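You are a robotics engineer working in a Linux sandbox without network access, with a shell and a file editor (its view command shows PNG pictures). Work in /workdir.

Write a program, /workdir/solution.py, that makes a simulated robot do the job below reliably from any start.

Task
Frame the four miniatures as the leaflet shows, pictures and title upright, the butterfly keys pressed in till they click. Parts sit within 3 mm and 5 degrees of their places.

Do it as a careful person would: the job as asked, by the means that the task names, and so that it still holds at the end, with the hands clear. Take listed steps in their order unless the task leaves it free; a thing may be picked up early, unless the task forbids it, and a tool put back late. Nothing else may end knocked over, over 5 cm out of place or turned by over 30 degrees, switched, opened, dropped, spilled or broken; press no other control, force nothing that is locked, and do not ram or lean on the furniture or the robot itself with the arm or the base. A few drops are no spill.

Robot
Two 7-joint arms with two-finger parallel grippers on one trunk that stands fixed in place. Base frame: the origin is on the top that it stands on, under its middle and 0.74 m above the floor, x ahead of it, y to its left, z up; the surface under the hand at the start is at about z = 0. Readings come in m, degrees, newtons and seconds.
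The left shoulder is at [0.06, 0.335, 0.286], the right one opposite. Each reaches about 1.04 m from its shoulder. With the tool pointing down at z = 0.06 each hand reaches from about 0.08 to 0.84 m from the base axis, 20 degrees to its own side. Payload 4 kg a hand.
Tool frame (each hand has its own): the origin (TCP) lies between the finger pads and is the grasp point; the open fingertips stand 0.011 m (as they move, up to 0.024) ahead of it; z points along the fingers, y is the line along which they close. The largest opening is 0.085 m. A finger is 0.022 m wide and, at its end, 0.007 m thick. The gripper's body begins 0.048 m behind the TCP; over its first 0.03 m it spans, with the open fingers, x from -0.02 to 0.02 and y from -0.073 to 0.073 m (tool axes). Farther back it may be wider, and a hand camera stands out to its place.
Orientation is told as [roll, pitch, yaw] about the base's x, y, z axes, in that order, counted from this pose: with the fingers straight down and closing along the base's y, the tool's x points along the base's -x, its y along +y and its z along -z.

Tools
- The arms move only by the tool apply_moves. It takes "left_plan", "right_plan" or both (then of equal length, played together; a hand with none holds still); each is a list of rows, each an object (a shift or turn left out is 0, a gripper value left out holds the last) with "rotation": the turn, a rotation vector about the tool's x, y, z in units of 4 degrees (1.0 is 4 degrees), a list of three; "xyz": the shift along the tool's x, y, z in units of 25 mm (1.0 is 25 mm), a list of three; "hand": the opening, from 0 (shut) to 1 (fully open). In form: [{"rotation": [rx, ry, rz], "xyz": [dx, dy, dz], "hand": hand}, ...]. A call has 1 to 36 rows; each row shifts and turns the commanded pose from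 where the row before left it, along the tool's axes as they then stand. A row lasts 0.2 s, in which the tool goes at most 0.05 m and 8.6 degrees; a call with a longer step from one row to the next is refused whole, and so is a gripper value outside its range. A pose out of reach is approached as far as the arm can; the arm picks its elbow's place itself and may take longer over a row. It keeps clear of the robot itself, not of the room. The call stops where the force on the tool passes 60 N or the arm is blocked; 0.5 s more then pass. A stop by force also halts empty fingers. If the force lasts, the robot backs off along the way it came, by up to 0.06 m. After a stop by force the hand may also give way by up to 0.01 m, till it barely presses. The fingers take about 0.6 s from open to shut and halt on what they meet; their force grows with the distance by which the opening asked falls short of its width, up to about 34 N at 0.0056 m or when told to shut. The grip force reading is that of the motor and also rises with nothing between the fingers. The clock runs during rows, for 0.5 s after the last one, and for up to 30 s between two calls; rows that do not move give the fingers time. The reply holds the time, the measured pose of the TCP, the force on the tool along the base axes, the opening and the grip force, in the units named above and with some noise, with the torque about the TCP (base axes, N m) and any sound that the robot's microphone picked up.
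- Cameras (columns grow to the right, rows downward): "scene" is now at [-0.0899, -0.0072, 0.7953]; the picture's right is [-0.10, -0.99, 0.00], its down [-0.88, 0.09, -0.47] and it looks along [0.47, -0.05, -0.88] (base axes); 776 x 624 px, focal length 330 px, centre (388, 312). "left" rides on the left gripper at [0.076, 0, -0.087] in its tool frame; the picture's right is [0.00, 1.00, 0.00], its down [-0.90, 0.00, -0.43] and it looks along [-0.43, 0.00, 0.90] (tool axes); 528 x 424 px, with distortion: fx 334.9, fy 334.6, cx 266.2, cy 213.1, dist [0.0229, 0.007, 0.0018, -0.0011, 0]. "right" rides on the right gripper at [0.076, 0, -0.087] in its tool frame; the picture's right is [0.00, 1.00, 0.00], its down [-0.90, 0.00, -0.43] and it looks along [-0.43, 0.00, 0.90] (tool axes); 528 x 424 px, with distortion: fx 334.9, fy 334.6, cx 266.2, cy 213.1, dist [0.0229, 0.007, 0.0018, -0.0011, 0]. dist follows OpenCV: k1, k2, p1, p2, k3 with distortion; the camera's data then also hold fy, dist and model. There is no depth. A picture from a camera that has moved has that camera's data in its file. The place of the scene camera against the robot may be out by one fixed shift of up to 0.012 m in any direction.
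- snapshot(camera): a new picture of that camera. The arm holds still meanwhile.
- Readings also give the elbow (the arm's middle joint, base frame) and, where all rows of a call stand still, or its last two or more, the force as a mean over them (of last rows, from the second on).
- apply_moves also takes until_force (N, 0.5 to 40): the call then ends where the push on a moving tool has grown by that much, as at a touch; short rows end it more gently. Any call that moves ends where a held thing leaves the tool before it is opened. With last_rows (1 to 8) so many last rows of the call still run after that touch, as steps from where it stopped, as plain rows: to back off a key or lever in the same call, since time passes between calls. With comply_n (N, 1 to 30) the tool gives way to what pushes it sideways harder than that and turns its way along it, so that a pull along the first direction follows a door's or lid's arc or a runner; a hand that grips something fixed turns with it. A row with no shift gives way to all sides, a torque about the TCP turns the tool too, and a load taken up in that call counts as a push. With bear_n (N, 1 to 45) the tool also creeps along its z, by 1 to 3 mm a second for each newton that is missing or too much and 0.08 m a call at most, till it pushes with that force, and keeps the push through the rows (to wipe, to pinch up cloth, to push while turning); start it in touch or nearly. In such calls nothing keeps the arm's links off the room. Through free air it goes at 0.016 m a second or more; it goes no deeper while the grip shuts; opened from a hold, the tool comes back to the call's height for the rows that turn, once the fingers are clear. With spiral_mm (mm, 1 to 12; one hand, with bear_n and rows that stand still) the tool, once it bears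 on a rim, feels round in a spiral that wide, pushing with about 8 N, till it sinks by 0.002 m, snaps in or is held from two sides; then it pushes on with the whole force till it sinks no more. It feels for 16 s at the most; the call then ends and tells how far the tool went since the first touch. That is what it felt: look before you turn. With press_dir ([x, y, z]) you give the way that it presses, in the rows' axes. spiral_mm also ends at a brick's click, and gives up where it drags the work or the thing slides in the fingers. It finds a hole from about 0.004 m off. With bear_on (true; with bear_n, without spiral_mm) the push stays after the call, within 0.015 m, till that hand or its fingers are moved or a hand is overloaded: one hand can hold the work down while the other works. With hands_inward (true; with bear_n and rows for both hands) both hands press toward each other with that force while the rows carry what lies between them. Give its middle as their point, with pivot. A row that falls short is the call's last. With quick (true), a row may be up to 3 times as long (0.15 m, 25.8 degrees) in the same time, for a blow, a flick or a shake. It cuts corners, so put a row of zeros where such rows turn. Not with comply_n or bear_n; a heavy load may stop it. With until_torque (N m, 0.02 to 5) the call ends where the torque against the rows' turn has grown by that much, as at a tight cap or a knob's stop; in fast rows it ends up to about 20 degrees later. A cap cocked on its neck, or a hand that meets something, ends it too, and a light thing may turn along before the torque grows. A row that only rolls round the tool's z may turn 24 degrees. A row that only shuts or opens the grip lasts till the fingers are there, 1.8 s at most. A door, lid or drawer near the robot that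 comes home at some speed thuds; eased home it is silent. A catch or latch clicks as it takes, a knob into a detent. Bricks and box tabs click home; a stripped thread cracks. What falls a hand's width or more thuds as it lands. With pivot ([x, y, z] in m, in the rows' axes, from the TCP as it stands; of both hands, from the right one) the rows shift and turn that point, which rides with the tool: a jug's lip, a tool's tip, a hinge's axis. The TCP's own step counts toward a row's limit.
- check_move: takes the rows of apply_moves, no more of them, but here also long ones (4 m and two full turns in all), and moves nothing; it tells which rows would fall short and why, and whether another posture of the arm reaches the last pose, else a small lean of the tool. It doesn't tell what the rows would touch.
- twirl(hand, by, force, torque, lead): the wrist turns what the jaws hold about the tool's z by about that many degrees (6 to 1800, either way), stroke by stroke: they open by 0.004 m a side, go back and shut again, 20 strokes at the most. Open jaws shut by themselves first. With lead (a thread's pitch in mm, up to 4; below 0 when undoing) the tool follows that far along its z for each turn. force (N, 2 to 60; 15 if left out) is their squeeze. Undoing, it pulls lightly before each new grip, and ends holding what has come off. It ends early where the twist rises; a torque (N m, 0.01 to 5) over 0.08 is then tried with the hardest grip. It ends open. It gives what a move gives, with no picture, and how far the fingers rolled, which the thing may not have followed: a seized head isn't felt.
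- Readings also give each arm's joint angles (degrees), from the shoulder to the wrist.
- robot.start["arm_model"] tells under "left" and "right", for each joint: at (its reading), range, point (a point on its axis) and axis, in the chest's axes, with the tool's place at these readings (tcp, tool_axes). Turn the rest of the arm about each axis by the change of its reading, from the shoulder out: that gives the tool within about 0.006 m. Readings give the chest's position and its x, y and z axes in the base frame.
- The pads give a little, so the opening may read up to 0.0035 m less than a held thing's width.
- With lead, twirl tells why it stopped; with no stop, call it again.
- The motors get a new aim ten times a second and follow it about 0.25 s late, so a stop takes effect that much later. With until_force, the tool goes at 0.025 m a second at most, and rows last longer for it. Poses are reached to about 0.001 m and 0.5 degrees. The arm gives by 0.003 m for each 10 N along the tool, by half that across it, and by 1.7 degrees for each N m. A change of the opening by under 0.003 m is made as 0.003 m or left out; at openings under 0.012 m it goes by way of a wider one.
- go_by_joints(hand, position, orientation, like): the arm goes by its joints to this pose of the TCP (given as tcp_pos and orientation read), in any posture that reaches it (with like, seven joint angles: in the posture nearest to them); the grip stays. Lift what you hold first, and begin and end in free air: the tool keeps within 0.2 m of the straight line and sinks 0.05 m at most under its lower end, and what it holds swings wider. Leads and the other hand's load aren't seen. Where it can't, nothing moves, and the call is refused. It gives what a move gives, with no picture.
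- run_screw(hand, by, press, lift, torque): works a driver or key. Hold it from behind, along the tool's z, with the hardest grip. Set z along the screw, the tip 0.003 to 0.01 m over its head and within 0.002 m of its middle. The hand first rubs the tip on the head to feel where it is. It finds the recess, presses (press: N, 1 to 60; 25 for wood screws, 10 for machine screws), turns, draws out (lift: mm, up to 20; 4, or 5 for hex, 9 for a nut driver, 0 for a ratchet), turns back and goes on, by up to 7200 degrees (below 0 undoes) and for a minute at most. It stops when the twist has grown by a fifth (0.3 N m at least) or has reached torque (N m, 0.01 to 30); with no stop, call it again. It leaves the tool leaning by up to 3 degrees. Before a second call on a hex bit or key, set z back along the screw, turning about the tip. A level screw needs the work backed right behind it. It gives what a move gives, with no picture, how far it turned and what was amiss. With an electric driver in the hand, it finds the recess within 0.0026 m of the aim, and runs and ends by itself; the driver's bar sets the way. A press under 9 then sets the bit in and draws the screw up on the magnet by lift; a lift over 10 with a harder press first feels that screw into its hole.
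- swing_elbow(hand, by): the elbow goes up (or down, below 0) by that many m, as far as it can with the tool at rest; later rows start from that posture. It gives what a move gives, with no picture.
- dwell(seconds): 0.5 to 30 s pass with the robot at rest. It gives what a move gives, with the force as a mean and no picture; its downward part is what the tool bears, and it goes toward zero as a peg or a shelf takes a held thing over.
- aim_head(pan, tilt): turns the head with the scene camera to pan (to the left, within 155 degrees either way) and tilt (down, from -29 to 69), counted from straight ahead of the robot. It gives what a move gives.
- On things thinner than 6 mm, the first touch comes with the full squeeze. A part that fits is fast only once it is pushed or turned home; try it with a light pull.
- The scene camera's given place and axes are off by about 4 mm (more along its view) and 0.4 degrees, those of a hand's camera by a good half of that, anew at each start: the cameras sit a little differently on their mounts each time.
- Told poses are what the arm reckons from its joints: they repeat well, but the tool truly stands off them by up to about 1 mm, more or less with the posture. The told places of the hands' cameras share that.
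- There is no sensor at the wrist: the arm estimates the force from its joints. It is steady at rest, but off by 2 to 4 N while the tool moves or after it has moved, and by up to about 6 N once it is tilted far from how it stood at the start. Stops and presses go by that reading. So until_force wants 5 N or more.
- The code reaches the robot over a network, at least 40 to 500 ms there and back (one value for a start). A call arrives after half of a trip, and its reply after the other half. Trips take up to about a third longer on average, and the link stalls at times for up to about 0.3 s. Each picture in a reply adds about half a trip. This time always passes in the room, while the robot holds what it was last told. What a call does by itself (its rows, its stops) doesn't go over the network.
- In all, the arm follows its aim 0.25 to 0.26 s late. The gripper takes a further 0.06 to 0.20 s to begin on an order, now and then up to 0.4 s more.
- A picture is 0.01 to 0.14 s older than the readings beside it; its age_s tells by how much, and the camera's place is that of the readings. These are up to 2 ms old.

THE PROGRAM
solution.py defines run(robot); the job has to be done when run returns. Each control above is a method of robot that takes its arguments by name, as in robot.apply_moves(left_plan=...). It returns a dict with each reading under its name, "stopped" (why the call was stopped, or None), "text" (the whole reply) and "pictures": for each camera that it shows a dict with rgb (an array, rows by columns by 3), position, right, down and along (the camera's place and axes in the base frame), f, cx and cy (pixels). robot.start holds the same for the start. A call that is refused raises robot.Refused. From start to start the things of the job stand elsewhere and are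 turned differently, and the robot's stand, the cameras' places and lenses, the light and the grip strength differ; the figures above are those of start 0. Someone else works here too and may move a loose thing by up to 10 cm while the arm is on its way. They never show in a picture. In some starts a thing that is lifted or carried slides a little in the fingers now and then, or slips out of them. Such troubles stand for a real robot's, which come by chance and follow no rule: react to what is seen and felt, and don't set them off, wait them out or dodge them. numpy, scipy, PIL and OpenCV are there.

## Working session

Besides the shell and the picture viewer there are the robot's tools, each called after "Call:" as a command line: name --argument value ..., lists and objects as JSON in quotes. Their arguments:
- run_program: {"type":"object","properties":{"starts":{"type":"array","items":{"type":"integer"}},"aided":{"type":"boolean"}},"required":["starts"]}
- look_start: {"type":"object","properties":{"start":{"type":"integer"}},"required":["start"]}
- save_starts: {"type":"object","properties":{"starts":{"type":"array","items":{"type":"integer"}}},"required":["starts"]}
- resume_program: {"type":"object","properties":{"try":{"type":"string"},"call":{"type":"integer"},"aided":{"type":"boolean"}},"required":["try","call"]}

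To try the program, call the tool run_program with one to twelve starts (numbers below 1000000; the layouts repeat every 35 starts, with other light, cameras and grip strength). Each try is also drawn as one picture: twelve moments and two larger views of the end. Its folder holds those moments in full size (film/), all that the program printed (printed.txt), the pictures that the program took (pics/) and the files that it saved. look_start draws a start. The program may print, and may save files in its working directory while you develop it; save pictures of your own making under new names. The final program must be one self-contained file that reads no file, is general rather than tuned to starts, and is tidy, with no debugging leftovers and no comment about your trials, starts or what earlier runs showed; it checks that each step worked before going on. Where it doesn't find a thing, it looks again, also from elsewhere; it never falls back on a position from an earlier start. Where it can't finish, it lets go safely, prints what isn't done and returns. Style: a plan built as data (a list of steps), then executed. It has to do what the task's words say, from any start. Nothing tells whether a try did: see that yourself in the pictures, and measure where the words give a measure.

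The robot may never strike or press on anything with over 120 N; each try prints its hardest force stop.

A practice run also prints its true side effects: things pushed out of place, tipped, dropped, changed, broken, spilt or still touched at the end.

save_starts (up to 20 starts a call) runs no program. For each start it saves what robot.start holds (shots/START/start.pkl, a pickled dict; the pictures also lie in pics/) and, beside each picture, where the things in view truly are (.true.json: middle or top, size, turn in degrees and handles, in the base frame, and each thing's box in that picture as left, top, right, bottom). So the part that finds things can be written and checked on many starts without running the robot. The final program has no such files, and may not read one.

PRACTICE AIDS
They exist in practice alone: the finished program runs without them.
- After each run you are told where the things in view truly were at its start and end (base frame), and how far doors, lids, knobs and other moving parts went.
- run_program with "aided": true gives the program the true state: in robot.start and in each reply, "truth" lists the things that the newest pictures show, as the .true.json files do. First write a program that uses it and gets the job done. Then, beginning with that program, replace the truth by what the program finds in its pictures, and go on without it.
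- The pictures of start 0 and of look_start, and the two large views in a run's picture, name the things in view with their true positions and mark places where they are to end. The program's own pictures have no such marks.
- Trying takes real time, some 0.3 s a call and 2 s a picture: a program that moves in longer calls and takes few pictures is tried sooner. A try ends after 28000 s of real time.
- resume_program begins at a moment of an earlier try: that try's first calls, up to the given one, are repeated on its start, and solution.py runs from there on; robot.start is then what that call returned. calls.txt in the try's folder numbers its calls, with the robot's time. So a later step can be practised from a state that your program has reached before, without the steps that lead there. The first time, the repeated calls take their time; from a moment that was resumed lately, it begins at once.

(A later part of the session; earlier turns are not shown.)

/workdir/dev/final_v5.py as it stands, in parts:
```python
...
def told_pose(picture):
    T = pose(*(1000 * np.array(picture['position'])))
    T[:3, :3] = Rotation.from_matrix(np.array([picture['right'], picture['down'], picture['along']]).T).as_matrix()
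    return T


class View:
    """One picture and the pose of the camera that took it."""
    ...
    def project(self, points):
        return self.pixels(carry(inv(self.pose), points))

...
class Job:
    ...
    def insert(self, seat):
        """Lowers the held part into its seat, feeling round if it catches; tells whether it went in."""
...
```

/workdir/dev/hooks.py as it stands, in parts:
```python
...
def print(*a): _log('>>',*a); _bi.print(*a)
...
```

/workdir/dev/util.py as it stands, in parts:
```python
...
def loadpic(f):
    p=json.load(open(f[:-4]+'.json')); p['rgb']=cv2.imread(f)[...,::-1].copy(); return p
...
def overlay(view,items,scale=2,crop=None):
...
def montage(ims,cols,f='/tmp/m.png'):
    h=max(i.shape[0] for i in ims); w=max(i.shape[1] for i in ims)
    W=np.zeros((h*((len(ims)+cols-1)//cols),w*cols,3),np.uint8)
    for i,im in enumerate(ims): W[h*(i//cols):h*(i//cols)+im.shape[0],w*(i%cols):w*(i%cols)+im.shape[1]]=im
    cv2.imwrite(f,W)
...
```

Call:
run_program --starts '[708608,225338,565775,952890,367062,604444,863005,858259,467793,232886,702287,181540]'

```text
start 708608: the program ran to its end; ended at 848 s after 403 calls; force stops 0; side effects: none; picture: runs/039_start708608/film.png
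truly, at the start (base frame, m): green miniature painting middle [0.328, 0.1, 0.006], turned 96.0 degrees; yellow miniature painting middle [0.222, -0.272, 0.006], turned 34.0 degrees; red miniature painting middle [0.513, -0.166, 0.006], turned 103.0 degrees; blue miniature painting middle [0.5, 0.237, 0.006], turned 165.0 degrees; pinned moulding middle [0.35, -0.493, 0.016], turned -2.0 degrees; moulding middle [0.322, 0.227, 0.011], turned 2.0 degrees; moulding middle [0.381, -0.428, 0.011], turned -5.0 degrees; moulding middle [0.302, 0.301, 0.011], turned 179.0 degrees; title plate middle [0.548, -0.481, 0.005], turned 126.0 degrees; butterfly key middle [0.193, 0.114, 0.007], turned -67.0 degrees; butterfly key middle [0.126, 0.188, 0.007], turned -38.0 degrees; butterfly key middle [0.115, 0.138, 0.007], turned 18.0 degrees; butterfly key middle [0.116, -0.022, 0.007], turned 165.0 degrees; frame back middle [0.345, -0.07, 0.015], turned -90.0 degrees; leaflet middle [0.669, -0.07, 0.133], turned -90.0 degrees; shut pencil case middle [0.365, 0.485, 0.017], turned -82.0 degrees
truly, at the end (base frame, m): green miniature painting middle [0.38, -0.034, 0.021], turned -90.0 degrees; yellow miniature painting middle [0.38, -0.106, 0.021], turned -90.0 degrees; red miniature painting middle [0.309, -0.034, 0.021], turned -90.0 degrees; blue miniature painting middle [0.308, -0.106, 0.021], turned -90.0 degrees; pinned moulding middle [0.249, -0.07, 0.031], turned -90.0 degrees; moulding middle [0.344, -0.166, 0.026], turned 0.0 degrees; moulding middle [0.44, -0.07, 0.026], turned 90.0 degrees; moulding middle [0.345, 0.026, 0.026], turned 180.0 degrees; title plate middle [0.249, -0.07, 0.042], turned -90.0 degrees; butterfly key middle [0.249, 0.027, 0.034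], turned 0.0 degrees; butterfly key middle [0.248, -0.166, 0.034], turned -90.0 degrees; sketchbook middle [0.355, -0.625, 0.009], turned -95.0 degrees; shut pencil case middle [0.365, 0.485, 0.017], turned -82.0 degrees
fit the yellow miniature: the yellow miniature slipped out of the fingers
fit the pinned moulding: the moulding is no longer where it was
fit the pinned moulding: the moulding slipped out of the fingers
fit the top left key: the butterfly key slipped out of the fingers
The miniatures are framed.

start 225338: the program ran to its end; ended at 570 s after 271 calls; force stops 0; side effects: none; picture: runs/039_start225338/film.png
truly, at the start (base frame, m): green miniature painting middle [0.325, 0.11, 0.006], turned 139.0 degrees; yellow miniature painting middle [0.298, -0.363, 0.006], turned 43.0 degrees; red miniature painting middle [0.446, -0.361, 0.006], turned -47.0 degrees; blue miniature painting middle [0.177, 0.118, 0.006], turned 66.0 degrees; pinned moulding middle [0.358, -0.461, 0.016], turned 0.0 degrees; moulding middle [0.366, 0.201, 0.011], turned -2.0 degrees; moulding middle [0.188, -0.223, 0.011], turned 0.0 degrees; moulding middle [0.427, 0.278, 0.011], turned 5.0 degrees; title plate middle [0.393, -0.238, 0.005], turned 5.0 degrees; butterfly key middle [0.152, 0.034, 0.007], turned 112.0 degrees; butterfly key middle [0.396, 0.119, 0.007], turned -156.0 degrees; butterfly key middle [0.192, -0.109, 0.007], turned -127.0 degrees; butterfly key middle [0.386, 0.386, 0.007], turned -68.0 degrees; leaflet middle [0.64, -0.13, 0.133], turned -84.0 degrees; frame back middle [0.345, -0.07, 0.015], turned -90.0 degrees; shut pencil case middle [0.365, 0.485, 0.017], turned -82.0 degrees
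truly, at the end (base frame, m): green miniature painting middle [0.38, -0.034, 0.021], turned -90.0 degrees; yellow miniature painting middle [0.38, -0.105, 0.021], turned -90.0 degrees; red miniature painting middle [0.308, -0.033, 0.021], turned -90.0 degrees; blue miniature painting middle [0.308, -0.105, 0.021], turned -90.0 degrees; pinned moulding middle [0.248, -0.069, 0.031], turned -90.0 degrees; moulding middle [0.44, -0.07, 0.026], turned 90.0 degrees; moulding middle [0.344, -0.166, 0.026], turned 0.0 degrees; moulding middle [0.344, 0.026, 0.026], turned 180.0 degrees; title plate middle [0.248, -0.07, 0.042], turned -90.0 degrees; butterfly key middle [0.44, -0.166, 0.034], turned 180.0 degrees; butterfly key middle [0.248, 0.027, 0.034], turned -180.0 degrees; butterfly key middle [0.249, -0.165, 0.034], turned -90.0 degrees; butterfly key middle [0.44, 0.026, 0.034], turned -90.0 degrees; sketchbook middle [0.355, -0.625, 0.009], turned -95.0 degrees; shut pencil case middle [0.365, 0.485, 0.017], turned -82.0 degrees
fit the red miniature: the red miniature is no longer where it was
The miniatures are framed.

start 565775: the program ran to its end; ended at 604 s after 276 calls; force stops 0; side effects: none; picture: runs/039_start565775/film.png
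truly, at the start (base frame, m): green miniature painting middle [0.5, 0.204, 0.006], turned 154.0 degrees; yellow miniature painting middle [0.542, -0.34, 0.006], turned -61.0 degrees; red miniature painting middle [0.27, -0.239, 0.006], turned -54.0 degrees; blue miniature painting middle [0.451, 0.112, 0.006], turned -3.0 degrees; pinned moulding middle [0.285, -0.487, 0.016], turned -1.0 degrees; moulding middle [0.298, 0.22, 0.011], turned -19.0 degrees; moulding middle [0.435, -0.419, 0.011], turned -3.0 degrees; moulding middle [0.243, 0.35, 0.011], turned 165.0 degrees; title plate middle [0.431, -0.284, 0.005], turned 77.0 degrees; butterfly key middle [0.158, -0.1, 0.007], turned 141.0 degrees; butterfly key middle [0.516, 0.008, 0.007], turned -53.0 degrees; butterfly key middle [0.091, 0.067, 0.007], turned 67.0 degrees; butterfly key middle [0.234, 0.103, 0.007], turned 133.0 degrees; leaflet middle [0.672, -0.054, 0.133], turned -90.0 degrees; frame back middle [0.345, -0.07, 0.015], turned -90.0 degrees; shut pencil case middle [0.365, 0.485, 0.017], turned -82.0 degrees
truly, at the end (base frame, m): green miniature painting middle [0.381, -0.034, 0.021], turned -90.0 degrees; yellow miniature painting middle [0.381, -0.106, 0.021], turned -90.0 degrees; red miniature painting middle [0.309, -0.034, 0.021], turned -90.0 degrees; blue miniature painting middle [0.309, -0.106, 0.021], turned -90.0 degrees; pinned moulding middle [0.249, -0.07, 0.031], turned -90.0 degrees; moulding middle [0.345, -0.166, 0.026], turned 0.0 degrees; moulding middle [0.441, -0.07, 0.026], turned 90.0 degrees; moulding middle [0.345, 0.026, 0.026], turned -180.0 degrees; title plate middle [0.248, -0.07, 0.042], turned -90.0 degrees; butterfly key middle [0.249, -0.166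, 0.034], turned 90.0 degrees; butterfly key middle [0.249, 0.026, 0.034], turned -2.0 degrees; butterfly key middle [0.441, -0.166, 0.034], turned -1.0 degrees; butterfly key middle [0.441, 0.026, 0.034], turned 90.0 degrees; sketchbook middle [0.355, -0.625, 0.009], turned -95.0 degrees; shut pencil case middle [0.365, 0.485, 0.017], turned -82.0 degrees
fit the left moulding: the moulding is no longer where it was
The miniatures are framed.

start 952890: the program ran to its end; ended at 570 s after 265 calls; force stops 0; side effects: none; picture: runs/039_start952890/film.png
truly, at the start (base frame, m): green miniature painting middle [0.174, 0.042, 0.006], turned 54.0 degrees; yellow miniature painting middle [0.449, -0.073, 0.006], turned 31.0 degrees; red miniature painting middle [0.345, -0.084, 0.006], turned 87.0 degrees; blue miniature painting middle [0.506, 0.306, 0.006], turned 52.0 degrees; pinned moulding middle [0.352, -0.293, 0.016], turned 0.0 degrees; moulding middle [0.381, 0.421, 0.011], turned -3.0 degrees; moulding middle [0.306, -0.189, 0.011], turned -10.0 degrees; moulding middle [0.288, 0.556, 0.011], turned -22.0 degrees; title plate middle [0.566, -0.187, 0.005], turned -59.0 degrees; butterfly key middle [0.185, 0.329, 0.007], turned -84.0 degrees; butterfly key middle [0.165, 0.151, 0.007], turned 124.0 degrees; butterfly key middle [0.492, 0.017, 0.007], turned -81.0 degrees; butterfly key middle [0.344, 0.352, 0.007], turned -80.0 degrees; shut pencil case middle [0.365, 0.685, 0.017], turned -82.0 degrees; frame back middle [0.345, 0.13, 0.015], turned -90.0 degrees; brush tin middle [0.688, 0.717, 0.101], turned -90.0 degrees
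truly, at the end (base frame, m): green miniature painting middle [0.381, 0.166, 0.021], turned -90.0 degrees; yellow miniature painting middle [0.381, 0.095, 0.021], turned -90.0 degrees; red miniature painting middle [0.309, 0.167, 0.021], turned -90.0 degrees; blue miniature painting middle [0.309, 0.094, 0.021], turned -90.0 degrees; pinned moulding middle [0.249, 0.131, 0.031], turned -90.0 degrees; moulding middle [0.345, 0.035, 0.026], turned 0.0 degrees; moulding middle [0.441, 0.13, 0.026], turned 90.0 degrees; moulding middle [0.346, 0.227, 0.026], turned 180.0 degrees; title plate middle [0.249, 0.132, 0.042], turned -90.0 degrees; butterfly key middle [0.25, 0.227, 0.034], turned -1.0 degrees; butterfly key middle [0.249, 0.035, 0.034], turned 90.0 degrees; butterfly key middle [0.442, 0.226, 0.034], turned -90.0 degrees; butterfly key middle [0.441, 0.034, 0.034], turned 179.0 degrees; shut pencil case middle [0.365, 0.685, 0.017], turned -82.0 degrees; sketchbook middle [0.355, -0.765, 0.009], turned -85.0 degrees
The miniatures are framed.

start 367062: the program ran to its end; ended at 558 s after 260 calls; force stops 0; side effects: none; picture: runs/039_start367062/film.png
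truly, at the start (base frame, m): green miniature painting middle [0.126, 0.0, 0.006], turned 133.0 degrees; yellow miniature painting middle [0.296, -0.285, 0.006], turned -58.0 degrees; red miniature painting middle [0.514, -0.004, 0.006], turned -106.0 degrees; blue miniature painting middle [0.292, 0.38, 0.006], turned 18.0 degrees; pinned moulding middle [0.635, -0.445, 0.016], turned 51.0 degrees; moulding middle [0.391, 0.207, 0.011], turned 25.0 degrees; moulding middle [0.346, -0.422, 0.011], turned 22.0 degrees; moulding middle [0.335, 0.305, 0.011], turned 0.0 degrees; title plate middle [0.397, -0.289, 0.005], turned -115.0 degrees; butterfly key middle [0.322, 0.099, 0.007], turned 26.0 degrees; butterfly key middle [0.244, 0.095, 0.007], turned 133.0 degrees; butterfly key middle [0.117, 0.179, 0.007], turned -162.0 degrees; butterfly key middle [0.403, 0.111, 0.007], turned 178.0 degrees; frame back middle [0.345, -0.07, 0.015], turned -90.0 degrees; leaflet middle [0.671, -0.064, 0.133], turned -90.0 degrees; shut pencil case middle [0.365, 0.485, 0.017], turned -82.0 degrees
truly, at the end (base frame, m): green miniature painting middle [0.381, -0.033, 0.021], turned -90.0 degrees; yellow miniature painting middle [0.381, -0.106, 0.021], turned -90.0 degrees; red miniature painting middle [0.309, -0.034, 0.021], turned -90.0 degrees; blue miniature painting middle [0.308, -0.106, 0.021], turned -90.0 degrees; pinned moulding middle [0.248, -0.07, 0.031], turned -90.0 degrees; moulding middle [0.44, -0.069, 0.026], turned 90.0 degrees; moulding middle [0.344, 0.026, 0.026], turned -180.0 degrees; moulding middle [0.345, -0.166, 0.026], turned 0.0 degrees; title plate middle [0.248, -0.07, 0.042], turned -90.0 degrees; butterfly key middle [0.441, -0.165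, 0.034], turned 0.0 degrees; butterfly key middle [0.44, 0.027, 0.034], turned 91.0 degrees; butterfly key middle [0.248, 0.026, 0.034], turned -178.0 degrees; butterfly key middle [0.248, -0.166, 0.034], turned 89.0 degrees; sketchbook middle [0.355, -0.625, 0.009], turned -95.0 degrees; shut pencil case middle [0.365, 0.485, 0.017], turned -82.0 degrees
The miniatures are framed.

start 604444: the program ran to its end; ended at 556 s after 268 calls; force stops 0; side effects: none; picture: runs/039_start604444/film.png
truly, at the start (base frame, m): green miniature painting middle [0.331, 0.103, 0.006], turned -15.0 degrees; yellow miniature painting middle [0.399, -0.262, 0.006], turned 121.0 degrees; red miniature painting middle [0.435, -0.383, 0.006], turned 158.0 degrees; blue miniature painting middle [0.491, 0.115, 0.006], turned -162.0 degrees; pinned moulding middle [0.341, -0.504, 0.016], turned 2.0 degrees; moulding middle [0.377, 0.202, 0.011], turned 5.0 degrees; moulding middle [0.216, -0.261, 0.011], turned -175.0 degrees; moulding middle [0.32, 0.343, 0.011], turned 22.0 degrees; title plate middle [0.509, -0.054, 0.005], turned -58.0 degrees; butterfly key middle [0.195, -0.003, 0.007], turned -113.0 degrees; butterfly key middle [0.18, 0.131, 0.007], turned 118.0 degrees; butterfly key middle [0.19, -0.095, 0.007], turned 78.0 degrees; butterfly key middle [0.041, 0.153, 0.007], turned 65.0 degrees; leaflet middle [0.662, -0.102, 0.133], turned -89.0 degrees; frame back middle [0.345, -0.07, 0.015], turned -90.0 degrees; shut pencil case middle [0.365, 0.485, 0.017], turned -82.0 degrees
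truly, at the end (base frame, m): green miniature painting middle [0.381, -0.035, 0.021], turned -90.0 degrees; yellow miniature painting middle [0.381, -0.107, 0.021], turned -90.0 degrees; red miniature painting middle [0.309, -0.034, 0.021], turned -90.0 degrees; blue miniature painting middle [0.309, -0.107, 0.021], turned -90.0 degrees; pinned moulding middle [0.249, -0.071, 0.031], turned -90.0 degrees; moulding middle [0.345, -0.167, 0.026], turned 0.0 degrees; moulding middle [0.345, 0.025, 0.026], turned -180.0 degrees; moulding middle [0.441, -0.071, 0.026], turned 90.0 degrees; title plate middle [0.248, -0.071, 0.042], turned -90.0 degrees; butterfly key middle [0.249, 0.025, 0.034], turned -180.0 degrees; butterfly key middle [0.441, -0.166, 0.034], turned 0.0 degrees; butterfly key middle [0.249, -0.167, 0.034], turned 90.0 degrees; butterfly key middle [0.441, 0.025, 0.034], turned -90.0 degrees; sketchbook middle [0.355, -0.625, 0.009], turned -95.0 degrees; shut pencil case middle [0.365, 0.485, 0.017], turned -82.0 degrees
The miniatures are framed.

start 863005: the program ran to its end; ended at 577 s after 263 calls; force stops 0; side effects: none; picture: runs/039_start863005/film.png
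truly, at the start (base frame, m): green miniature painting middle [0.514, -0.031, 0.006], turned 33.0 degrees; yellow miniature painting middle [0.256, -0.254, 0.006], turned 12.0 degrees; red miniature painting middle [0.553, -0.411, 0.006], turned 77.0 degrees; blue miniature painting middle [0.464, 0.12, 0.006], turned -172.0 degrees; pinned moulding middle [0.242, -0.456, 0.016], turned -172.0 degrees; moulding middle [0.223, 0.17, 0.011], turned -9.0 degrees; moulding middle [0.335, -0.39, 0.011], turned 0.0 degrees; moulding middle [0.34, 0.293, 0.011], turned -1.0 degrees; title plate middle [0.455, -0.274, 0.005], turned -85.0 degrees; butterfly key middle [0.427, 0.24, 0.007], turned -95.0 degrees; butterfly key middle [0.386, 0.091, 0.007], turned -127.0 degrees; butterfly key middle [0.284, 0.369, 0.007], turned 155.0 degrees; butterfly key middle [0.159, 0.25, 0.007], turned 143.0 degrees; frame back middle [0.345, -0.07, 0.015], turned -90.0 degrees; leaflet middle [0.668, -0.07, 0.133], turned -91.0 degrees; shut pencil case middle [0.365, 0.485, 0.017], turned -82.0 degrees
truly, at the end (base frame, m): green miniature painting middle [0.381, -0.034, 0.021], turned -90.0 degrees; yellow miniature painting middle [0.381, -0.106, 0.021], turned -90.0 degrees; red miniature painting middle [0.309, -0.034, 0.021], turned -90.0 degrees; blue miniature painting middle [0.309, -0.106, 0.021], turned -90.0 degrees; pinned moulding middle [0.249, -0.07, 0.031], turned -90.0 degrees; moulding middle [0.345, -0.166, 0.026], turned 0.0 degrees; moulding middle [0.441, -0.07, 0.026], turned 90.0 degrees; moulding middle [0.345, 0.026, 0.026], turned 180.0 degrees; title plate middle [0.249, -0.07, 0.042], turned -90.0 degrees; butterfly key middle [0.441, 0.026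, 0.034], turned -90.0 degrees; butterfly key middle [0.441, -0.166, 0.034], turned -180.0 degrees; butterfly key middle [0.249, -0.166, 0.034], turned -90.0 degrees; butterfly key middle [0.249, 0.026, 0.034], turned 179.0 degrees; sketchbook middle [0.355, -0.625, 0.009], turned -95.0 degrees; shut pencil case middle [0.365, 0.485, 0.017], turned -82.0 degrees
The miniatures are framed.

start 858259: the program ran to its end; ended at 610 s after 284 calls; force stops 0; side effects: none; picture: runs/039_start858259/film.png
truly, at the start (base frame, m): green miniature painting middle [0.145, -0.044, 0.006], turned 94.0 degrees; yellow miniature painting middle [0.569, -0.644, 0.006], turned -27.0 degrees; red miniature painting middle [0.397, -0.656, 0.006], turned 21.0 degrees; blue miniature painting middle [0.524, 0.005, 0.006], turned 177.0 degrees; pinned moulding middle [0.299, -0.457, 0.016], turned 16.0 degrees; moulding middle [0.341, 0.036, 0.011], turned -8.0 degrees; moulding middle [0.204, -0.555, 0.011], turned -179.0 degrees; moulding middle [0.314, 0.154, 0.011], turned -161.0 degrees; title plate middle [0.417, -0.57, 0.005], turned -155.0 degrees; butterfly key middle [0.212, -0.109, 0.007], turned 143.0 degrees; butterfly key middle [0.249, -0.028, 0.007], turned 32.0 degrees; butterfly key middle [0.444, -0.063, 0.007], turned -133.0 degrees; butterfly key middle [0.193, -0.203, 0.007], turned 57.0 degrees; leaflet middle [0.654, -0.284, 0.133], turned -95.0 degrees; sketchbook middle [0.355, -0.825, 0.009], turned -95.0 degrees; frame back middle [0.345, -0.27, 0.015], turned -90.0 degrees
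truly, at the end (base frame, m): green miniature painting middle [0.38, -0.234, 0.021], turned -90.0 degrees; yellow miniature painting middle [0.38, -0.306, 0.021], turned -90.0 degrees; red miniature painting middle [0.309, -0.234, 0.021], turned -90.0 degrees; blue miniature painting middle [0.309, -0.307, 0.021], turned -90.0 degrees; pinned moulding middle [0.248, -0.27, 0.031], turned -91.0 degrees; moulding middle [0.344, -0.367, 0.026], turned 0.0 degrees; moulding middle [0.345, -0.174, 0.026], turned 180.0 degrees; moulding middle [0.44, -0.271, 0.026], turned 90.0 degrees; title plate middle [0.248, -0.27, 0.042], turned -91.0 degrees; butterfly key middle [0.249, -0.174, 0.034], turned 180.0 degrees; butterfly key middle [0.44, -0.366, 0.034], turned 0.0 degrees; butterfly key middle [0.441, -0.175, 0.034], turned -90.0 degrees; butterfly key middle [0.247, -0.366, 0.034], turned 89.0 degrees; sketchbook middle [0.355, -0.825, 0.009], turned -95.0 degrees
The miniatures are framed.

start 467793: the program ran to its end; ended at 648 s after 347 calls; force stops 1, the hardest at 60 N; side effects: none; picture: runs/039_start467793/film.png
truly, at the start (base frame, m): green miniature painting middle [0.574, 0.218, 0.006], turned -107.0 degrees; yellow miniature painting middle [0.513, -0.016, 0.006], turned 21.0 degrees; red miniature painting middle [0.526, -0.384, 0.006], turned -135.0 degrees; blue miniature painting middle [0.479, 0.168, 0.006], turned -87.0 degrees; pinned moulding middle [0.207, -0.444, 0.016], turned -7.0 degrees; moulding middle [0.332, 0.231, 0.011], turned 1.0 degrees; moulding middle [0.437, -0.257, 0.011], turned -157.0 degrees; moulding middle [0.294, 0.387, 0.011], turned -177.0 degrees; title plate middle [0.18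, -0.154, 0.005], turned 96.0 degrees; butterfly key middle [0.317, 0.095, 0.007], turned -151.0 degrees; butterfly key middle [0.346, 0.16, 0.007], turned 36.0 degrees; butterfly key middle [0.438, 0.078, 0.007], turned -3.0 degrees; frame back middle [0.345, -0.07, 0.015], turned -90.0 degrees; leaflet middle [0.669, -0.07, 0.133], turned -90.0 degrees; shut pencil case middle [0.365, 0.485, 0.017], turned -82.0 degrees; brush tin middle [0.688, 0.517, 0.101], turned -90.0 degrees
truly, at the end (base frame, m): green miniature painting middle [0.381, -0.035, 0.021], turned -90.0 degrees; yellow miniature painting middle [0.381, -0.106, 0.021], turned -90.0 degrees; red miniature painting middle [0.308, -0.035, 0.021], turned -90.0 degrees; blue miniature painting middle [0.309, -0.107, 0.021], turned -90.0 degrees; pinned moulding middle [0.248, -0.071, 0.031], turned -90.0 degrees; moulding middle [0.345, -0.167, 0.026], turned 0.0 degrees; moulding middle [0.441, -0.071, 0.026], turned 90.0 degrees; moulding middle [0.344, 0.025, 0.026], turned -180.0 degrees; title plate middle [0.248, -0.071, 0.042], turned -90.0 degrees; butterfly key middle [0.248, 0.025, 0.034], turned -180.0 degrees; butterfly key middle [0.249, -0.167, 0.034], turned 90.0 degrees; butterfly key middle [0.44, 0.025, 0.034], turned 90.0 degrees; butterfly key middle [0.441, -0.166, 0.034], turned 0.0 degrees; sketchbook middle [0.355, -0.625, 0.009], turned -95.0 degrees; shut pencil case middle [0.365, 0.485, 0.017], turned -82.0 degrees
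fit the blue miniature: the blue miniature is no longer where it was
fit the top moulding: the moulding is not square in the fingers
fit the title plate: the title plate slipped out of the fingers
The miniatures are framed.

start 232886: the program ran to its end; ended at 615 s after 266 calls; force stops 0; side effects: none; picture: runs/039_start232886/film.png
truly, at the start (base frame, m): green miniature painting middle [0.103, 0.091, 0.006], turned 89.0 degrees; yellow miniature painting middle [0.242, -0.292, 0.006], turned -60.0 degrees; red miniature painting middle [0.347, -0.245, 0.006], turned -53.0 degrees; blue miniature painting middle [0.52, 0.142, 0.006], turned 163.0 degrees; pinned moulding middle [0.334, -0.462, 0.016], turned 168.0 degrees; moulding middle [0.169, 0.242, 0.011], turned 178.0 degrees; moulding middle [0.244, -0.386, 0.011], turned 2.0 degrees; moulding middle [0.423, 0.363, 0.011], turned -176.0 degrees; title plate middle [0.572, -0.482, 0.005], turned -50.0 degrees; butterfly key middle [0.361, 0.144, 0.007], turned -170.0 degrees; butterfly key middle [0.385, 0.215, 0.007], turned -80.0 degrees; butterfly key middle [0.15, -0.15, 0.007], turned 7.0 degrees; butterfly key middle [0.413, 0.138, 0.007], turned 48.0 degrees; leaflet middle [0.622, -0.187, 0.133], turned -76.0 degrees; frame back middle [0.345, -0.07, 0.015], turned -90.0 degrees; shut pencil case middle [0.365, 0.485, 0.017], turned -82.0 degrees
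truly, at the end (base frame, m): green miniature painting middle [0.382, -0.033, 0.021], turned -90.0 degrees; yellow miniature painting middle [0.383, -0.105, 0.021], turned -90.0 degrees; red miniature painting middle [0.31, -0.033, 0.021], turned -90.0 degrees; blue miniature painting middle [0.31, -0.105, 0.021], turned -90.0 degrees; pinned moulding middle [0.25, -0.069, 0.031], turned -90.0 degrees; moulding middle [0.346, 0.027, 0.026], turned -180.0 degrees; moulding middle [0.346, -0.165, 0.026], turned 0.0 degrees; moulding middle [0.442, -0.069, 0.026], turned 90.0 degrees; title plate middle [0.25, -0.069, 0.042], turned -90.0 degrees; butterfly key middle [0.25, 0.027, 0.034], turned -180.0 degrees; butterfly key middle [0.443, 0.027, 0.034], turned -90.0 degrees; butterfly key middle [0.25, -0.165, 0.034], turned 90.0 degrees; butterfly key middle [0.442, -0.165, 0.034], turned 1.0 degrees; sketchbook middle [0.355, -0.625, 0.009], turned -95.0 degrees; shut pencil case middle [0.365, 0.485, 0.017], turned -82.0 degrees
The miniatures are framed.

start 702287: the program ran to its end; ended at 830 s after 379 calls; force stops 0; side effects: none; picture: runs/039_start702287/film.png
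truly, at the start (base frame, m): green miniature painting middle [0.072, 0.233, 0.006], turned 66.0 degrees; yellow miniature painting middle [0.202, -0.107, 0.006], turned 163.0 degrees; red miniature painting middle [0.575, -0.145, 0.006], turned -178.0 degrees; blue miniature painting middle [0.31, 0.294, 0.006], turned -6.0 degrees; pinned moulding middle [0.236, -0.274, 0.016], turned 4.0 degrees; moulding middle [0.333, 0.384, 0.011], turned 176.0 degrees; moulding middle [0.349, -0.213, 0.011], turned 2.0 degrees; moulding middle [0.439, 0.476, 0.011], turned 1.0 degrees; title plate middle [0.41, -0.118, 0.005], turned 119.0 degrees; butterfly key middle [0.536, 0.362, 0.007], turned 35.0 degrees; butterfly key middle [0.241, 0.471, 0.007], turned -21.0 degrees; butterfly key middle [0.372, 0.54, 0.007], turned 139.0 degrees; butterfly key middle [0.232, 0.283, 0.007], turned -54.0 degrees; frame back middle [0.345, 0.13, 0.015], turned -90.0 degrees; shut pencil case middle [0.365, 0.685, 0.017], turned -82.0 degrees; leaflet middle [0.669, 0.13, 0.133], turned -90.0 degrees
truly, at the end (base frame, m): green miniature painting middle [0.381, 0.166, 0.021], turned -91.0 degrees; yellow miniature painting middle [0.381, 0.094, 0.021], turned -90.0 degrees; red miniature painting middle [0.309, 0.167, 0.021], turned -91.0 degrees; blue miniature painting middle [0.309, 0.094, 0.021], turned -91.0 degrees; pinned moulding middle [0.249, 0.131, 0.031], turned -91.0 degrees; moulding middle [0.346, 0.226, 0.026], turned 180.0 degrees; moulding middle [0.441, 0.129, 0.026], turned 89.0 degrees; moulding middle [0.344, 0.034, 0.026], turned 0.0 degrees; title plate middle [0.25, 0.131, 0.042], turned -91.0 degrees; butterfly key middle [0.248, 0.035, 0.034],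 turned 90.0 degrees; shut pencil case middle [0.365, 0.685, 0.017], turned -82.0 degrees; sketchbook middle [0.355, -0.765, 0.009], turned -85.0 degrees
fit the red miniature: the red miniature slipped out of the fingers
fit the top moulding: the moulding slipped out of the fingers
fit the top left key: the butterfly key slipped out of the fingers
The miniatures are framed.

start 181540: the program ran to its end; ended at 584 s after 271 calls; force stops 0; side effects: none; picture: runs/039_start181540/film.png
truly, at the start (base frame, m): green miniature painting middle [0.074, -0.204, 0.006], turned 51.0 degrees; yellow miniature painting middle [0.455, -0.477, 0.006], turned 95.0 degrees; red miniature painting middle [0.349, -0.516, 0.006], turned -20.0 degrees; blue miniature painting middle [0.469, -0.07, 0.006], turned 115.0 degrees; pinned moulding middle [0.303, -0.681, 0.016], turned 15.0 degrees; moulding middle [0.349, 0.09, 0.011], turned 16.0 degrees; moulding middle [0.303, -0.593, 0.011], turned -1.0 degrees; moulding middle [0.269, 0.177, 0.011], turned -4.0 degrees; title plate middle [0.464, -0.558, 0.005], turned -135.0 degrees; butterfly key middle [0.307, -0.072, 0.007], turned -122.0 degrees; butterfly key middle [0.092, -0.06, 0.007], turned 90.0 degrees; butterfly key middle [0.387, -0.111, 0.007], turned -170.0 degrees; butterfly key middle [0.211, -0.046, 0.007], turned 75.0 degrees; leaflet middle [0.67, -0.281, 0.133], turned -89.0 degrees; frame back middle [0.345, -0.27, 0.015], turned -90.0 degrees
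truly, at the end (base frame, m): green miniature painting middle [0.381, -0.235, 0.021], turned -90.0 degrees; yellow miniature painting middle [0.381, -0.306, 0.021], turned -90.0 degrees; red miniature painting middle [0.309, -0.234, 0.021], turned -90.0 degrees; blue miniature painting middle [0.309, -0.307, 0.021], turned -90.0 degrees; pinned moulding middle [0.249, -0.271, 0.031], turned -90.0 degrees; moulding middle [0.441, -0.27, 0.026], turned 90.0 degrees; moulding middle [0.345, -0.174, 0.026], turned -180.0 degrees; moulding middle [0.345, -0.367, 0.026], turned 0.0 degrees; title plate middle [0.249, -0.271, 0.042], turned -90.0 degrees; butterfly key middle [0.441, -0.367, 0.034], turned 180.0 degrees; butterfly key middle [0.249, -0.174, 0.034], turned 180.0 degrees; butterfly key middle [0.441, -0.174, 0.034], turned 90.0 degrees; butterfly key middle [0.249, -0.367, 0.034], turned -90.0 degrees; sketchbook middle [0.355, -0.825, 0.009], turned -95.0 degrees
The miniatures are framed.
```

```bash
cd /workdir && python3 /tmp/endm.py 039; cat /tmp/endm.py; head -3 runs/039_start467793/calls.txt; grep -v "s snapshot$\|s go_by_joints$\|s apply_moves$" runs/039_start467793/calls.txt | head; python3 - <<'E'
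import glob,os
run='039_start467793'
sn=[l.split()[:2] for l in open(f'/workdir/runs/{run}/calls.txt') if 'snapshot' in l]
fs=[os.path.basename(f)[:-4] for f in sorted(glob.glob(f'/workdir/runs/{run}/pics/*.png')) if '/000' not in f]
print(' '.join(f'{a[0]}:{b}' for a,b in zip(sn,fs)))
E
```

```text
import sys; sys.path.insert(0,'/workdir/dev')
from util import *
run=sys.argv[1]; ims=[]
for d in sorted(glob.glob(f'/workdir/runs/{run}_*')):
    fs=sorted(glob.glob(d+'/pics/*.png'),key=lambda f:int(os.path.basename(f).split('_')[0]))
    s=int(d.split('start')[1])%35; B=layout_board=None
    T=truth(s) if os.path.exists(f'/workdir/shots/{s}') else []
    b=[t for t in T if 'frame back' in t['name']]
    c={9:(345,-70),11:(345,-270),24:(345,-270)}.get(s,(345,-70))
    B=pose(b[0]['centre'][0]*1000,b[0]['centre'][1]*1000,yaw=b[0]['yaw']) if b else pose(*c,yaw=-90)
    g=np.arange(-125,125,0.6); grid=box(g,g[::-1],[33]).reshape(len(g),len(g),3).swapaxes(0,1); best=None
    for f in fs[-6:]:
        if 'scene' in f: continue
        p=loadpic(f); v=View(p,told_pose(p)); px=v.project(carry(B,grid)); sc=v.shows(px).mean()
        if best is None or sc>=best[0]: best=(sc,v.sample(v.image,px))
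    im=np.ascontiguousarray(best[1].clip(0,255).astype(np.uint8)[...,::-1]); cv2.putText(im,d.split('start')[1],(150,16),0,0.6,(255,0,255),2); ims.append(im)
montage(ims,4)
1 0.1 s snapshot
2 3.3 s go_by_joints
3 9.6 s go_by_joints
1:001_scene 8:011_left 10:014_left 15:021_right 17:024_right 20:028_scene 22:030_right 25:034_left 28:038_left 30:040_left 35:047_left 41:054_left 43:056_left 45:059_left 50:065_left 56:073_left 60:078_right 62:080_right 67:086_right 73:093_right 75:096_right 77:098_right 81:103_right 86:109_left 88:111_left 93:117_left 99:124_left 101:126_left 103:129_left 105:131_left 109:136_right 111:138_right 117:145_right 123:152_right 125:154_right 127:157_right 132:162_right 138:169_right 142:174_left 144:176_left 150:182_left 159:192_left 161:194_left 163:197_left 165:199_left 170:204_left 176:211_left 179:214_scene 182:217_left 184:219_left 189:225_left 195:231_left 197:233_left 199:235_left 206:243_left 212:249_left 219:257_left 221:259_left 227:265_left 233:272_left 240:279_left 242:281_left 248:288_left 255:295_left 262:303_scene 264:305_right 268:309_left 271:312_left 273:314_left 275:316_left 277:318_left 289:331_left 291:333_left 296:339_left 302:345_left 309:352_left 311:354_left 318:362_left 320:364_left 322:366_left 324:368_left 330:374_left 337:382_left 339:384_left 341:386_left 343:388_left 345:390_left
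```

View /tmp/m.png

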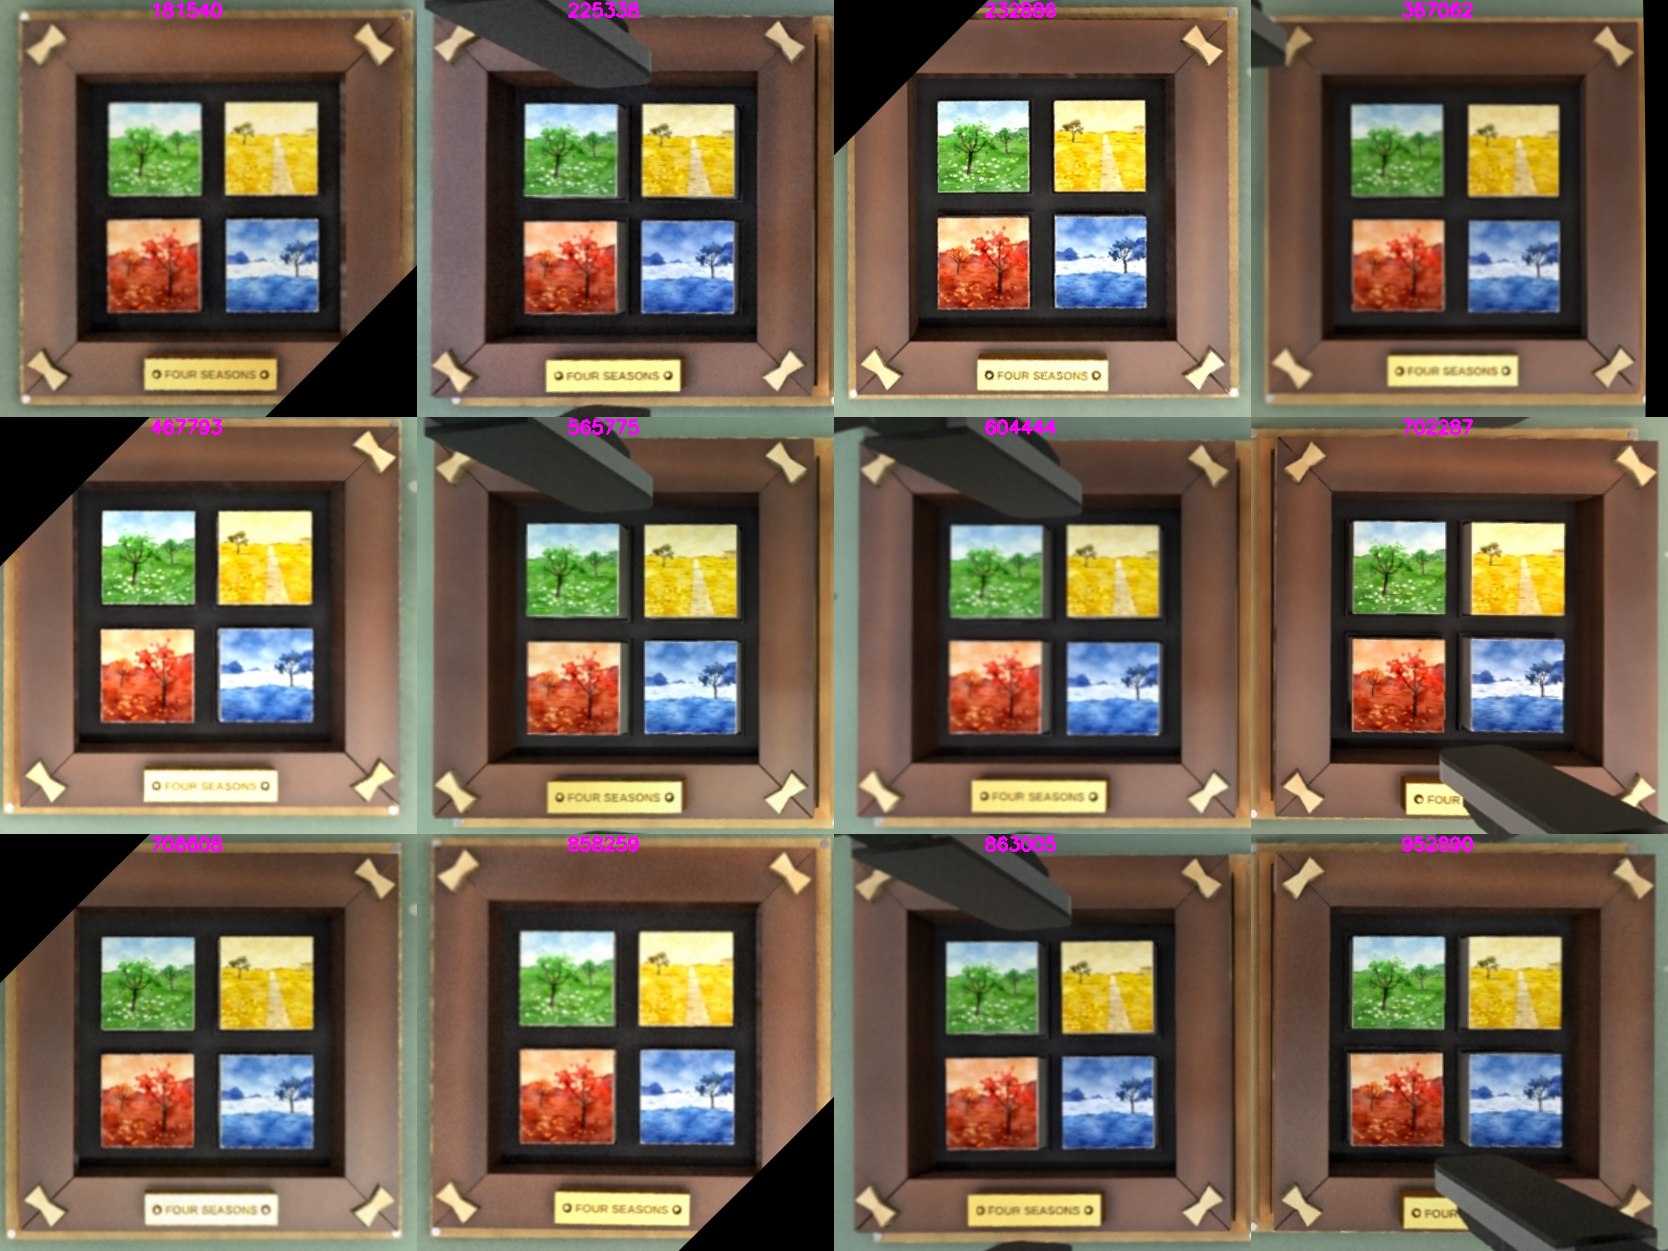

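```bash
cd /workdir && python3 - <<'E'
from PIL import Image, ImageDraw
import glob,os
fs=[f'runs/039_start467793/pics/{n}.png' for n in ('174_left','176_left','182_left','192_left','194_left','197_left','199_left','204_left','318_left','331_left','333_left','339_left','345_left','352_left')]
fs+=sorted(glob.glob('runs/039_start708608/pics/*.png'))[-4:-2]
W=Image.new('RGB',(396*4,318*((len(fs)+3)//4)))
for i,f in enumerate(fs):
    im=Image.open(f).convert('RGB').resize((396,318)); ImageDraw.Draw(im).text((3,3),f[9:],fill='red'); W.paste(im,(i%4*396,i//4*318))
W.save('/tmp/m.png')
E
sed -n 143,160p runs/039_start467793/calls.txt | tr '\n' ';'; echo; sed -n 276,290p runs/039_start467793/calls.txt | tr '\n' ';'; ls runs/039_start467793/film
```

```text
143 292.5 s apply_moves;144 292.6 s snapshot;145 295.8 s apply_moves;146 297.1 s apply_moves;147 298.2 s apply_moves;148 299.5 s apply_moves;149 304.1 s go_by_joints;150 304.1 s snapshot;151 309.8 s go_by_joints;152 310.7 s apply_moves;153 313.9 s apply_moves;154 315.0 s apply_moves;155 316.1 s apply_moves;156 317.3 s apply_moves;157 318.7 s apply_moves;158 320.7 s go_by_joints;159 320.8 s snapshot;160 321.8 s apply_moves;
276 525.8 s apply_moves;277 525.8 s snapshot;278 528.5 s apply_moves;279 529.9 s apply_moves;280 531.4 s apply_moves;281 533.5 s go_by_joints;282 534.5 s apply_moves;283 537.5 s apply_moves;284 538.9 s apply_moves;285 540.1 s apply_moves;286 541.4 s apply_moves;287 543.1 s apply_moves;288 551.6 s go_by_joints;289 551.6 s snapshot;290 554.1 s apply_moves;00_0s.png
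01_22s.png
02_64s.png
03_87s.png
04_110s.png
05_160s.png
06_208s.png
07_290s.png
08_363s.png
09_453s.png
10_588s.png
11_648s.png
```

View /tmp/m.png

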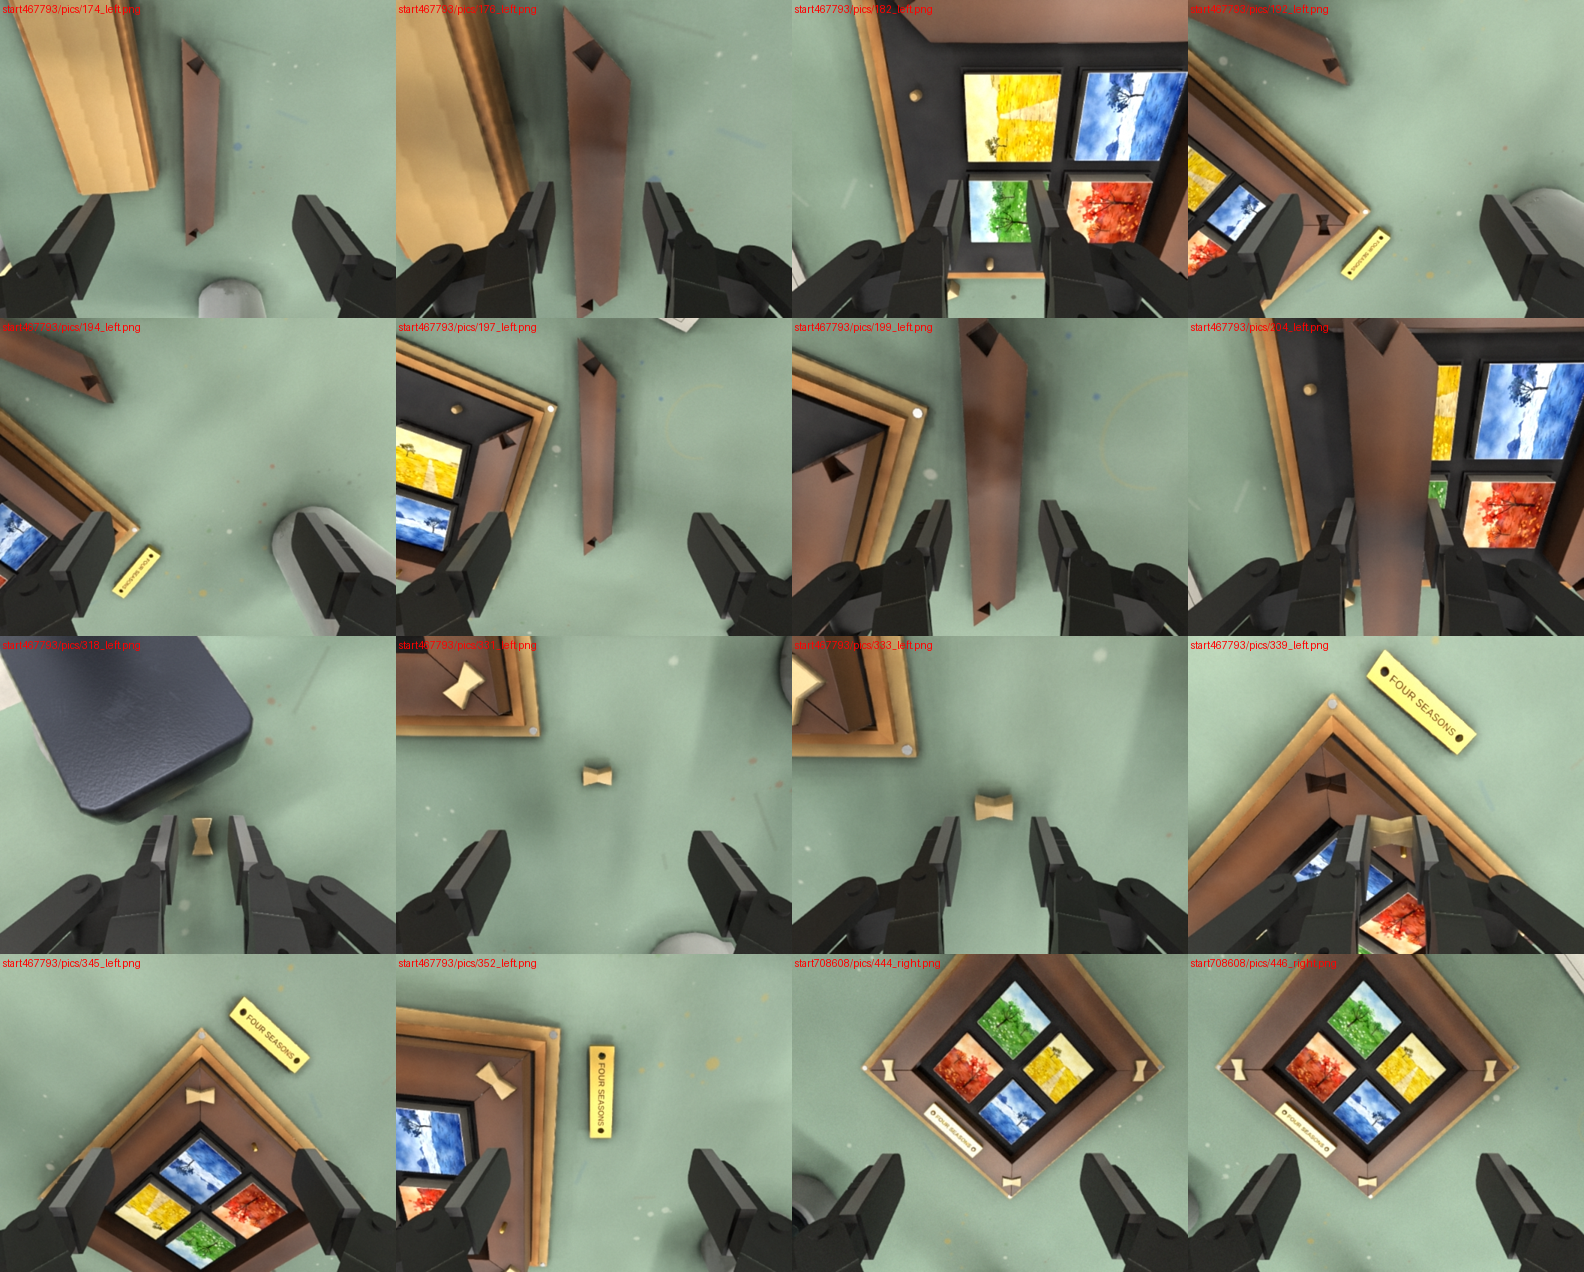

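```bash
cd /workdir && cmp solution.py dev/final_v5.py && cat > solution.py <<'E'
def run(robot):
    print(robot.start['stopped'])
    print(robot.start['text'][:900])
    robot.snapshot(camera='left')
E
python3 - <<'E'
import sys; sys.path.insert(0,'/workdir/dev')
from util import *
ims=[]
for run,y,(kx,ky) in (('039_start708608',-70,(441,26)),('039_start708608',-70,(441,-166)),('039_start702287',130,(441,226)),('039_start702287',130,(441,34)),('039_start702287',130,(249,226))):
    fs=sorted(glob.glob(f'/workdir/runs/{run}/pics/*.png'))
    for f in fs[::-1]:
        if 'scene' in f: continue
        p=loadpic(f); v=View(p,told_pose(p)); u=v.project(np.array([[kx,ky,40.]]))[0]
        if 25<u[0]<500 and 25<u[1]<270:
            im=overlay(v,[],5,(u,25)); cv2.putText(im,run[9:]+' '+os.path.basename(f)[:3],(3,14),0,0.5,(255,0,255),1); ims.append(im); break
for n in ('217_left',): ims.append(cv2.resize(cv2.imread(f'/workdir/runs/039_start467793/pics/{n}.png'),(311,250)))
montage(ims,6)
E
```

```text
(no output)
```

Call:
resume_program --try "039_start467793" --call 147

```text
start 467793: the program ran to its end; ended at 298 s after 1 calls; force stops 1, the hardest at 60 N; side effects: none; picture: runs/040_start467793/film.png
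truly, at the start (base frame, m): green miniature painting middle [0.574, 0.218, 0.006], turned -107.0 degrees; yellow miniature painting middle [0.513, -0.016, 0.006], turned 21.0 degrees; red miniature painting middle [0.526, -0.384, 0.006], turned -135.0 degrees; blue miniature painting middle [0.479, 0.168, 0.006], turned -87.0 degrees; pinned moulding middle [0.207, -0.444, 0.016], turned -7.0 degrees; moulding middle [0.332, 0.231, 0.011], turned 1.0 degrees; moulding middle [0.437, -0.257, 0.011], turned -157.0 degrees; moulding middle [0.294, 0.387, 0.011], turned -177.0 degrees; title plate middle [0.18, -0.154, 0.005], turned 96.0 degrees; butterfly key middle [0.317, 0.095, 0.007], turned -151.0 degrees; butterfly key middle [0.346, 0.16, 0.007], turned 36.0 degrees; butterfly key middle [0.438, 0.078, 0.007], turned -3.0 degrees; frame back middle [0.345, -0.07, 0.015], turned -90.0 degrees; leaflet middle [0.669, -0.07, 0.133], turned -90.0 degrees; shut pencil case middle [0.365, 0.485, 0.017], turned -82.0 degrees; brush tin middle [0.688, 0.517, 0.101], turned -90.0 degrees
truly, at the end (base frame, m): green miniature painting middle [0.381, -0.035, 0.021], turned -90.0 degrees; yellow miniature painting middle [0.381, -0.106, 0.021], turned -90.0 degrees; red miniature painting middle [0.309, -0.034, 0.021], turned -90.0 degrees; blue miniature painting middle [0.309, -0.107, 0.021], turned -90.0 degrees; pinned moulding middle [0.249, -0.071, 0.031], turned -90.0 degrees; moulding middle [0.345, -0.167, 0.026], turned 0.0 degrees; moulding middle [0.437, -0.257, 0.011], turned -157.0 degrees; moulding middle [0.295, 0.386, 0.011], turned -176.0 degrees; title plate middle [0.18, -0.154, 0.005], turned 96.0 degrees; butterfly key middle [0.317,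 0.095, 0.007], turned -151.0 degrees; butterfly key middle [0.346, 0.16, 0.007], turned 36.0 degrees; butterfly key middle [0.438, 0.078, 0.007], turned -3.0 degrees; shut pencil case middle [0.365, 0.485, 0.017], turned -82.0 degrees; brush tin middle [0.688, 0.517, 0.101], turned -90.0 degrees; sketchbook middle [0.355, -0.625, 0.009], turned -95.0 degrees
stopped in row 3 (left hand): the force on the tool passed its limit at 60 N (the readings are from after the stop); the commanded pose is now the measured one
time_s: 298.2
left_tcp_pos: [0.3209, 0.3888, 0.0437]
left_orientation: [-0.1, -0.1, -177.4]
left_wrist_force: [1.1, -0.3, -0.5]
left_torque: [0.02, 0.27, -0.03]
left_grip_width: 0.0336
left_finger_force: 0.1
left_joint angles: [-39.3, 33.0, -35.3, 138.0, 53.8, 23.1, -45.6]
left_elbow: [0.231, 0.478, 0.6411]
right_tcp_pos: [0.1935, -0.6965, 0.3695]
right_orientation: [0.2, 0.1, 110.1]
right_wrist_force: [0.6, -0.4, -0.4]
right_torque: [0.06, 0.12, -0.03]
right_grip_width: 0.0853
right_finger_force: 0.0
right_joint angles: [-68.8, 10.4, 1.5, 83.4, 0.0, 86.1, 0.3]
right_elbow: [0.0821, -0.4031, 0.7]
left joints allow a turn about the tool's z of: [250.0, -260.0]
chest position: [-0.0, 0.0002, 0.2857]
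chest axes: [[1.0, 0.0, 0.0], [0.0, 1.0, 0.0], [0.0, 0.0, 1.0]]
head pan, tilt: [-10.5, 67.0]
stops so far: 1, the hardest at 60 N
stopped in row 3 (left hand): the force on the tool passed its
```

```bash
cd /workdir && cp dev/final_v5.py solution.py && wc -l solution.py
```

```text
1880 solution.py
```

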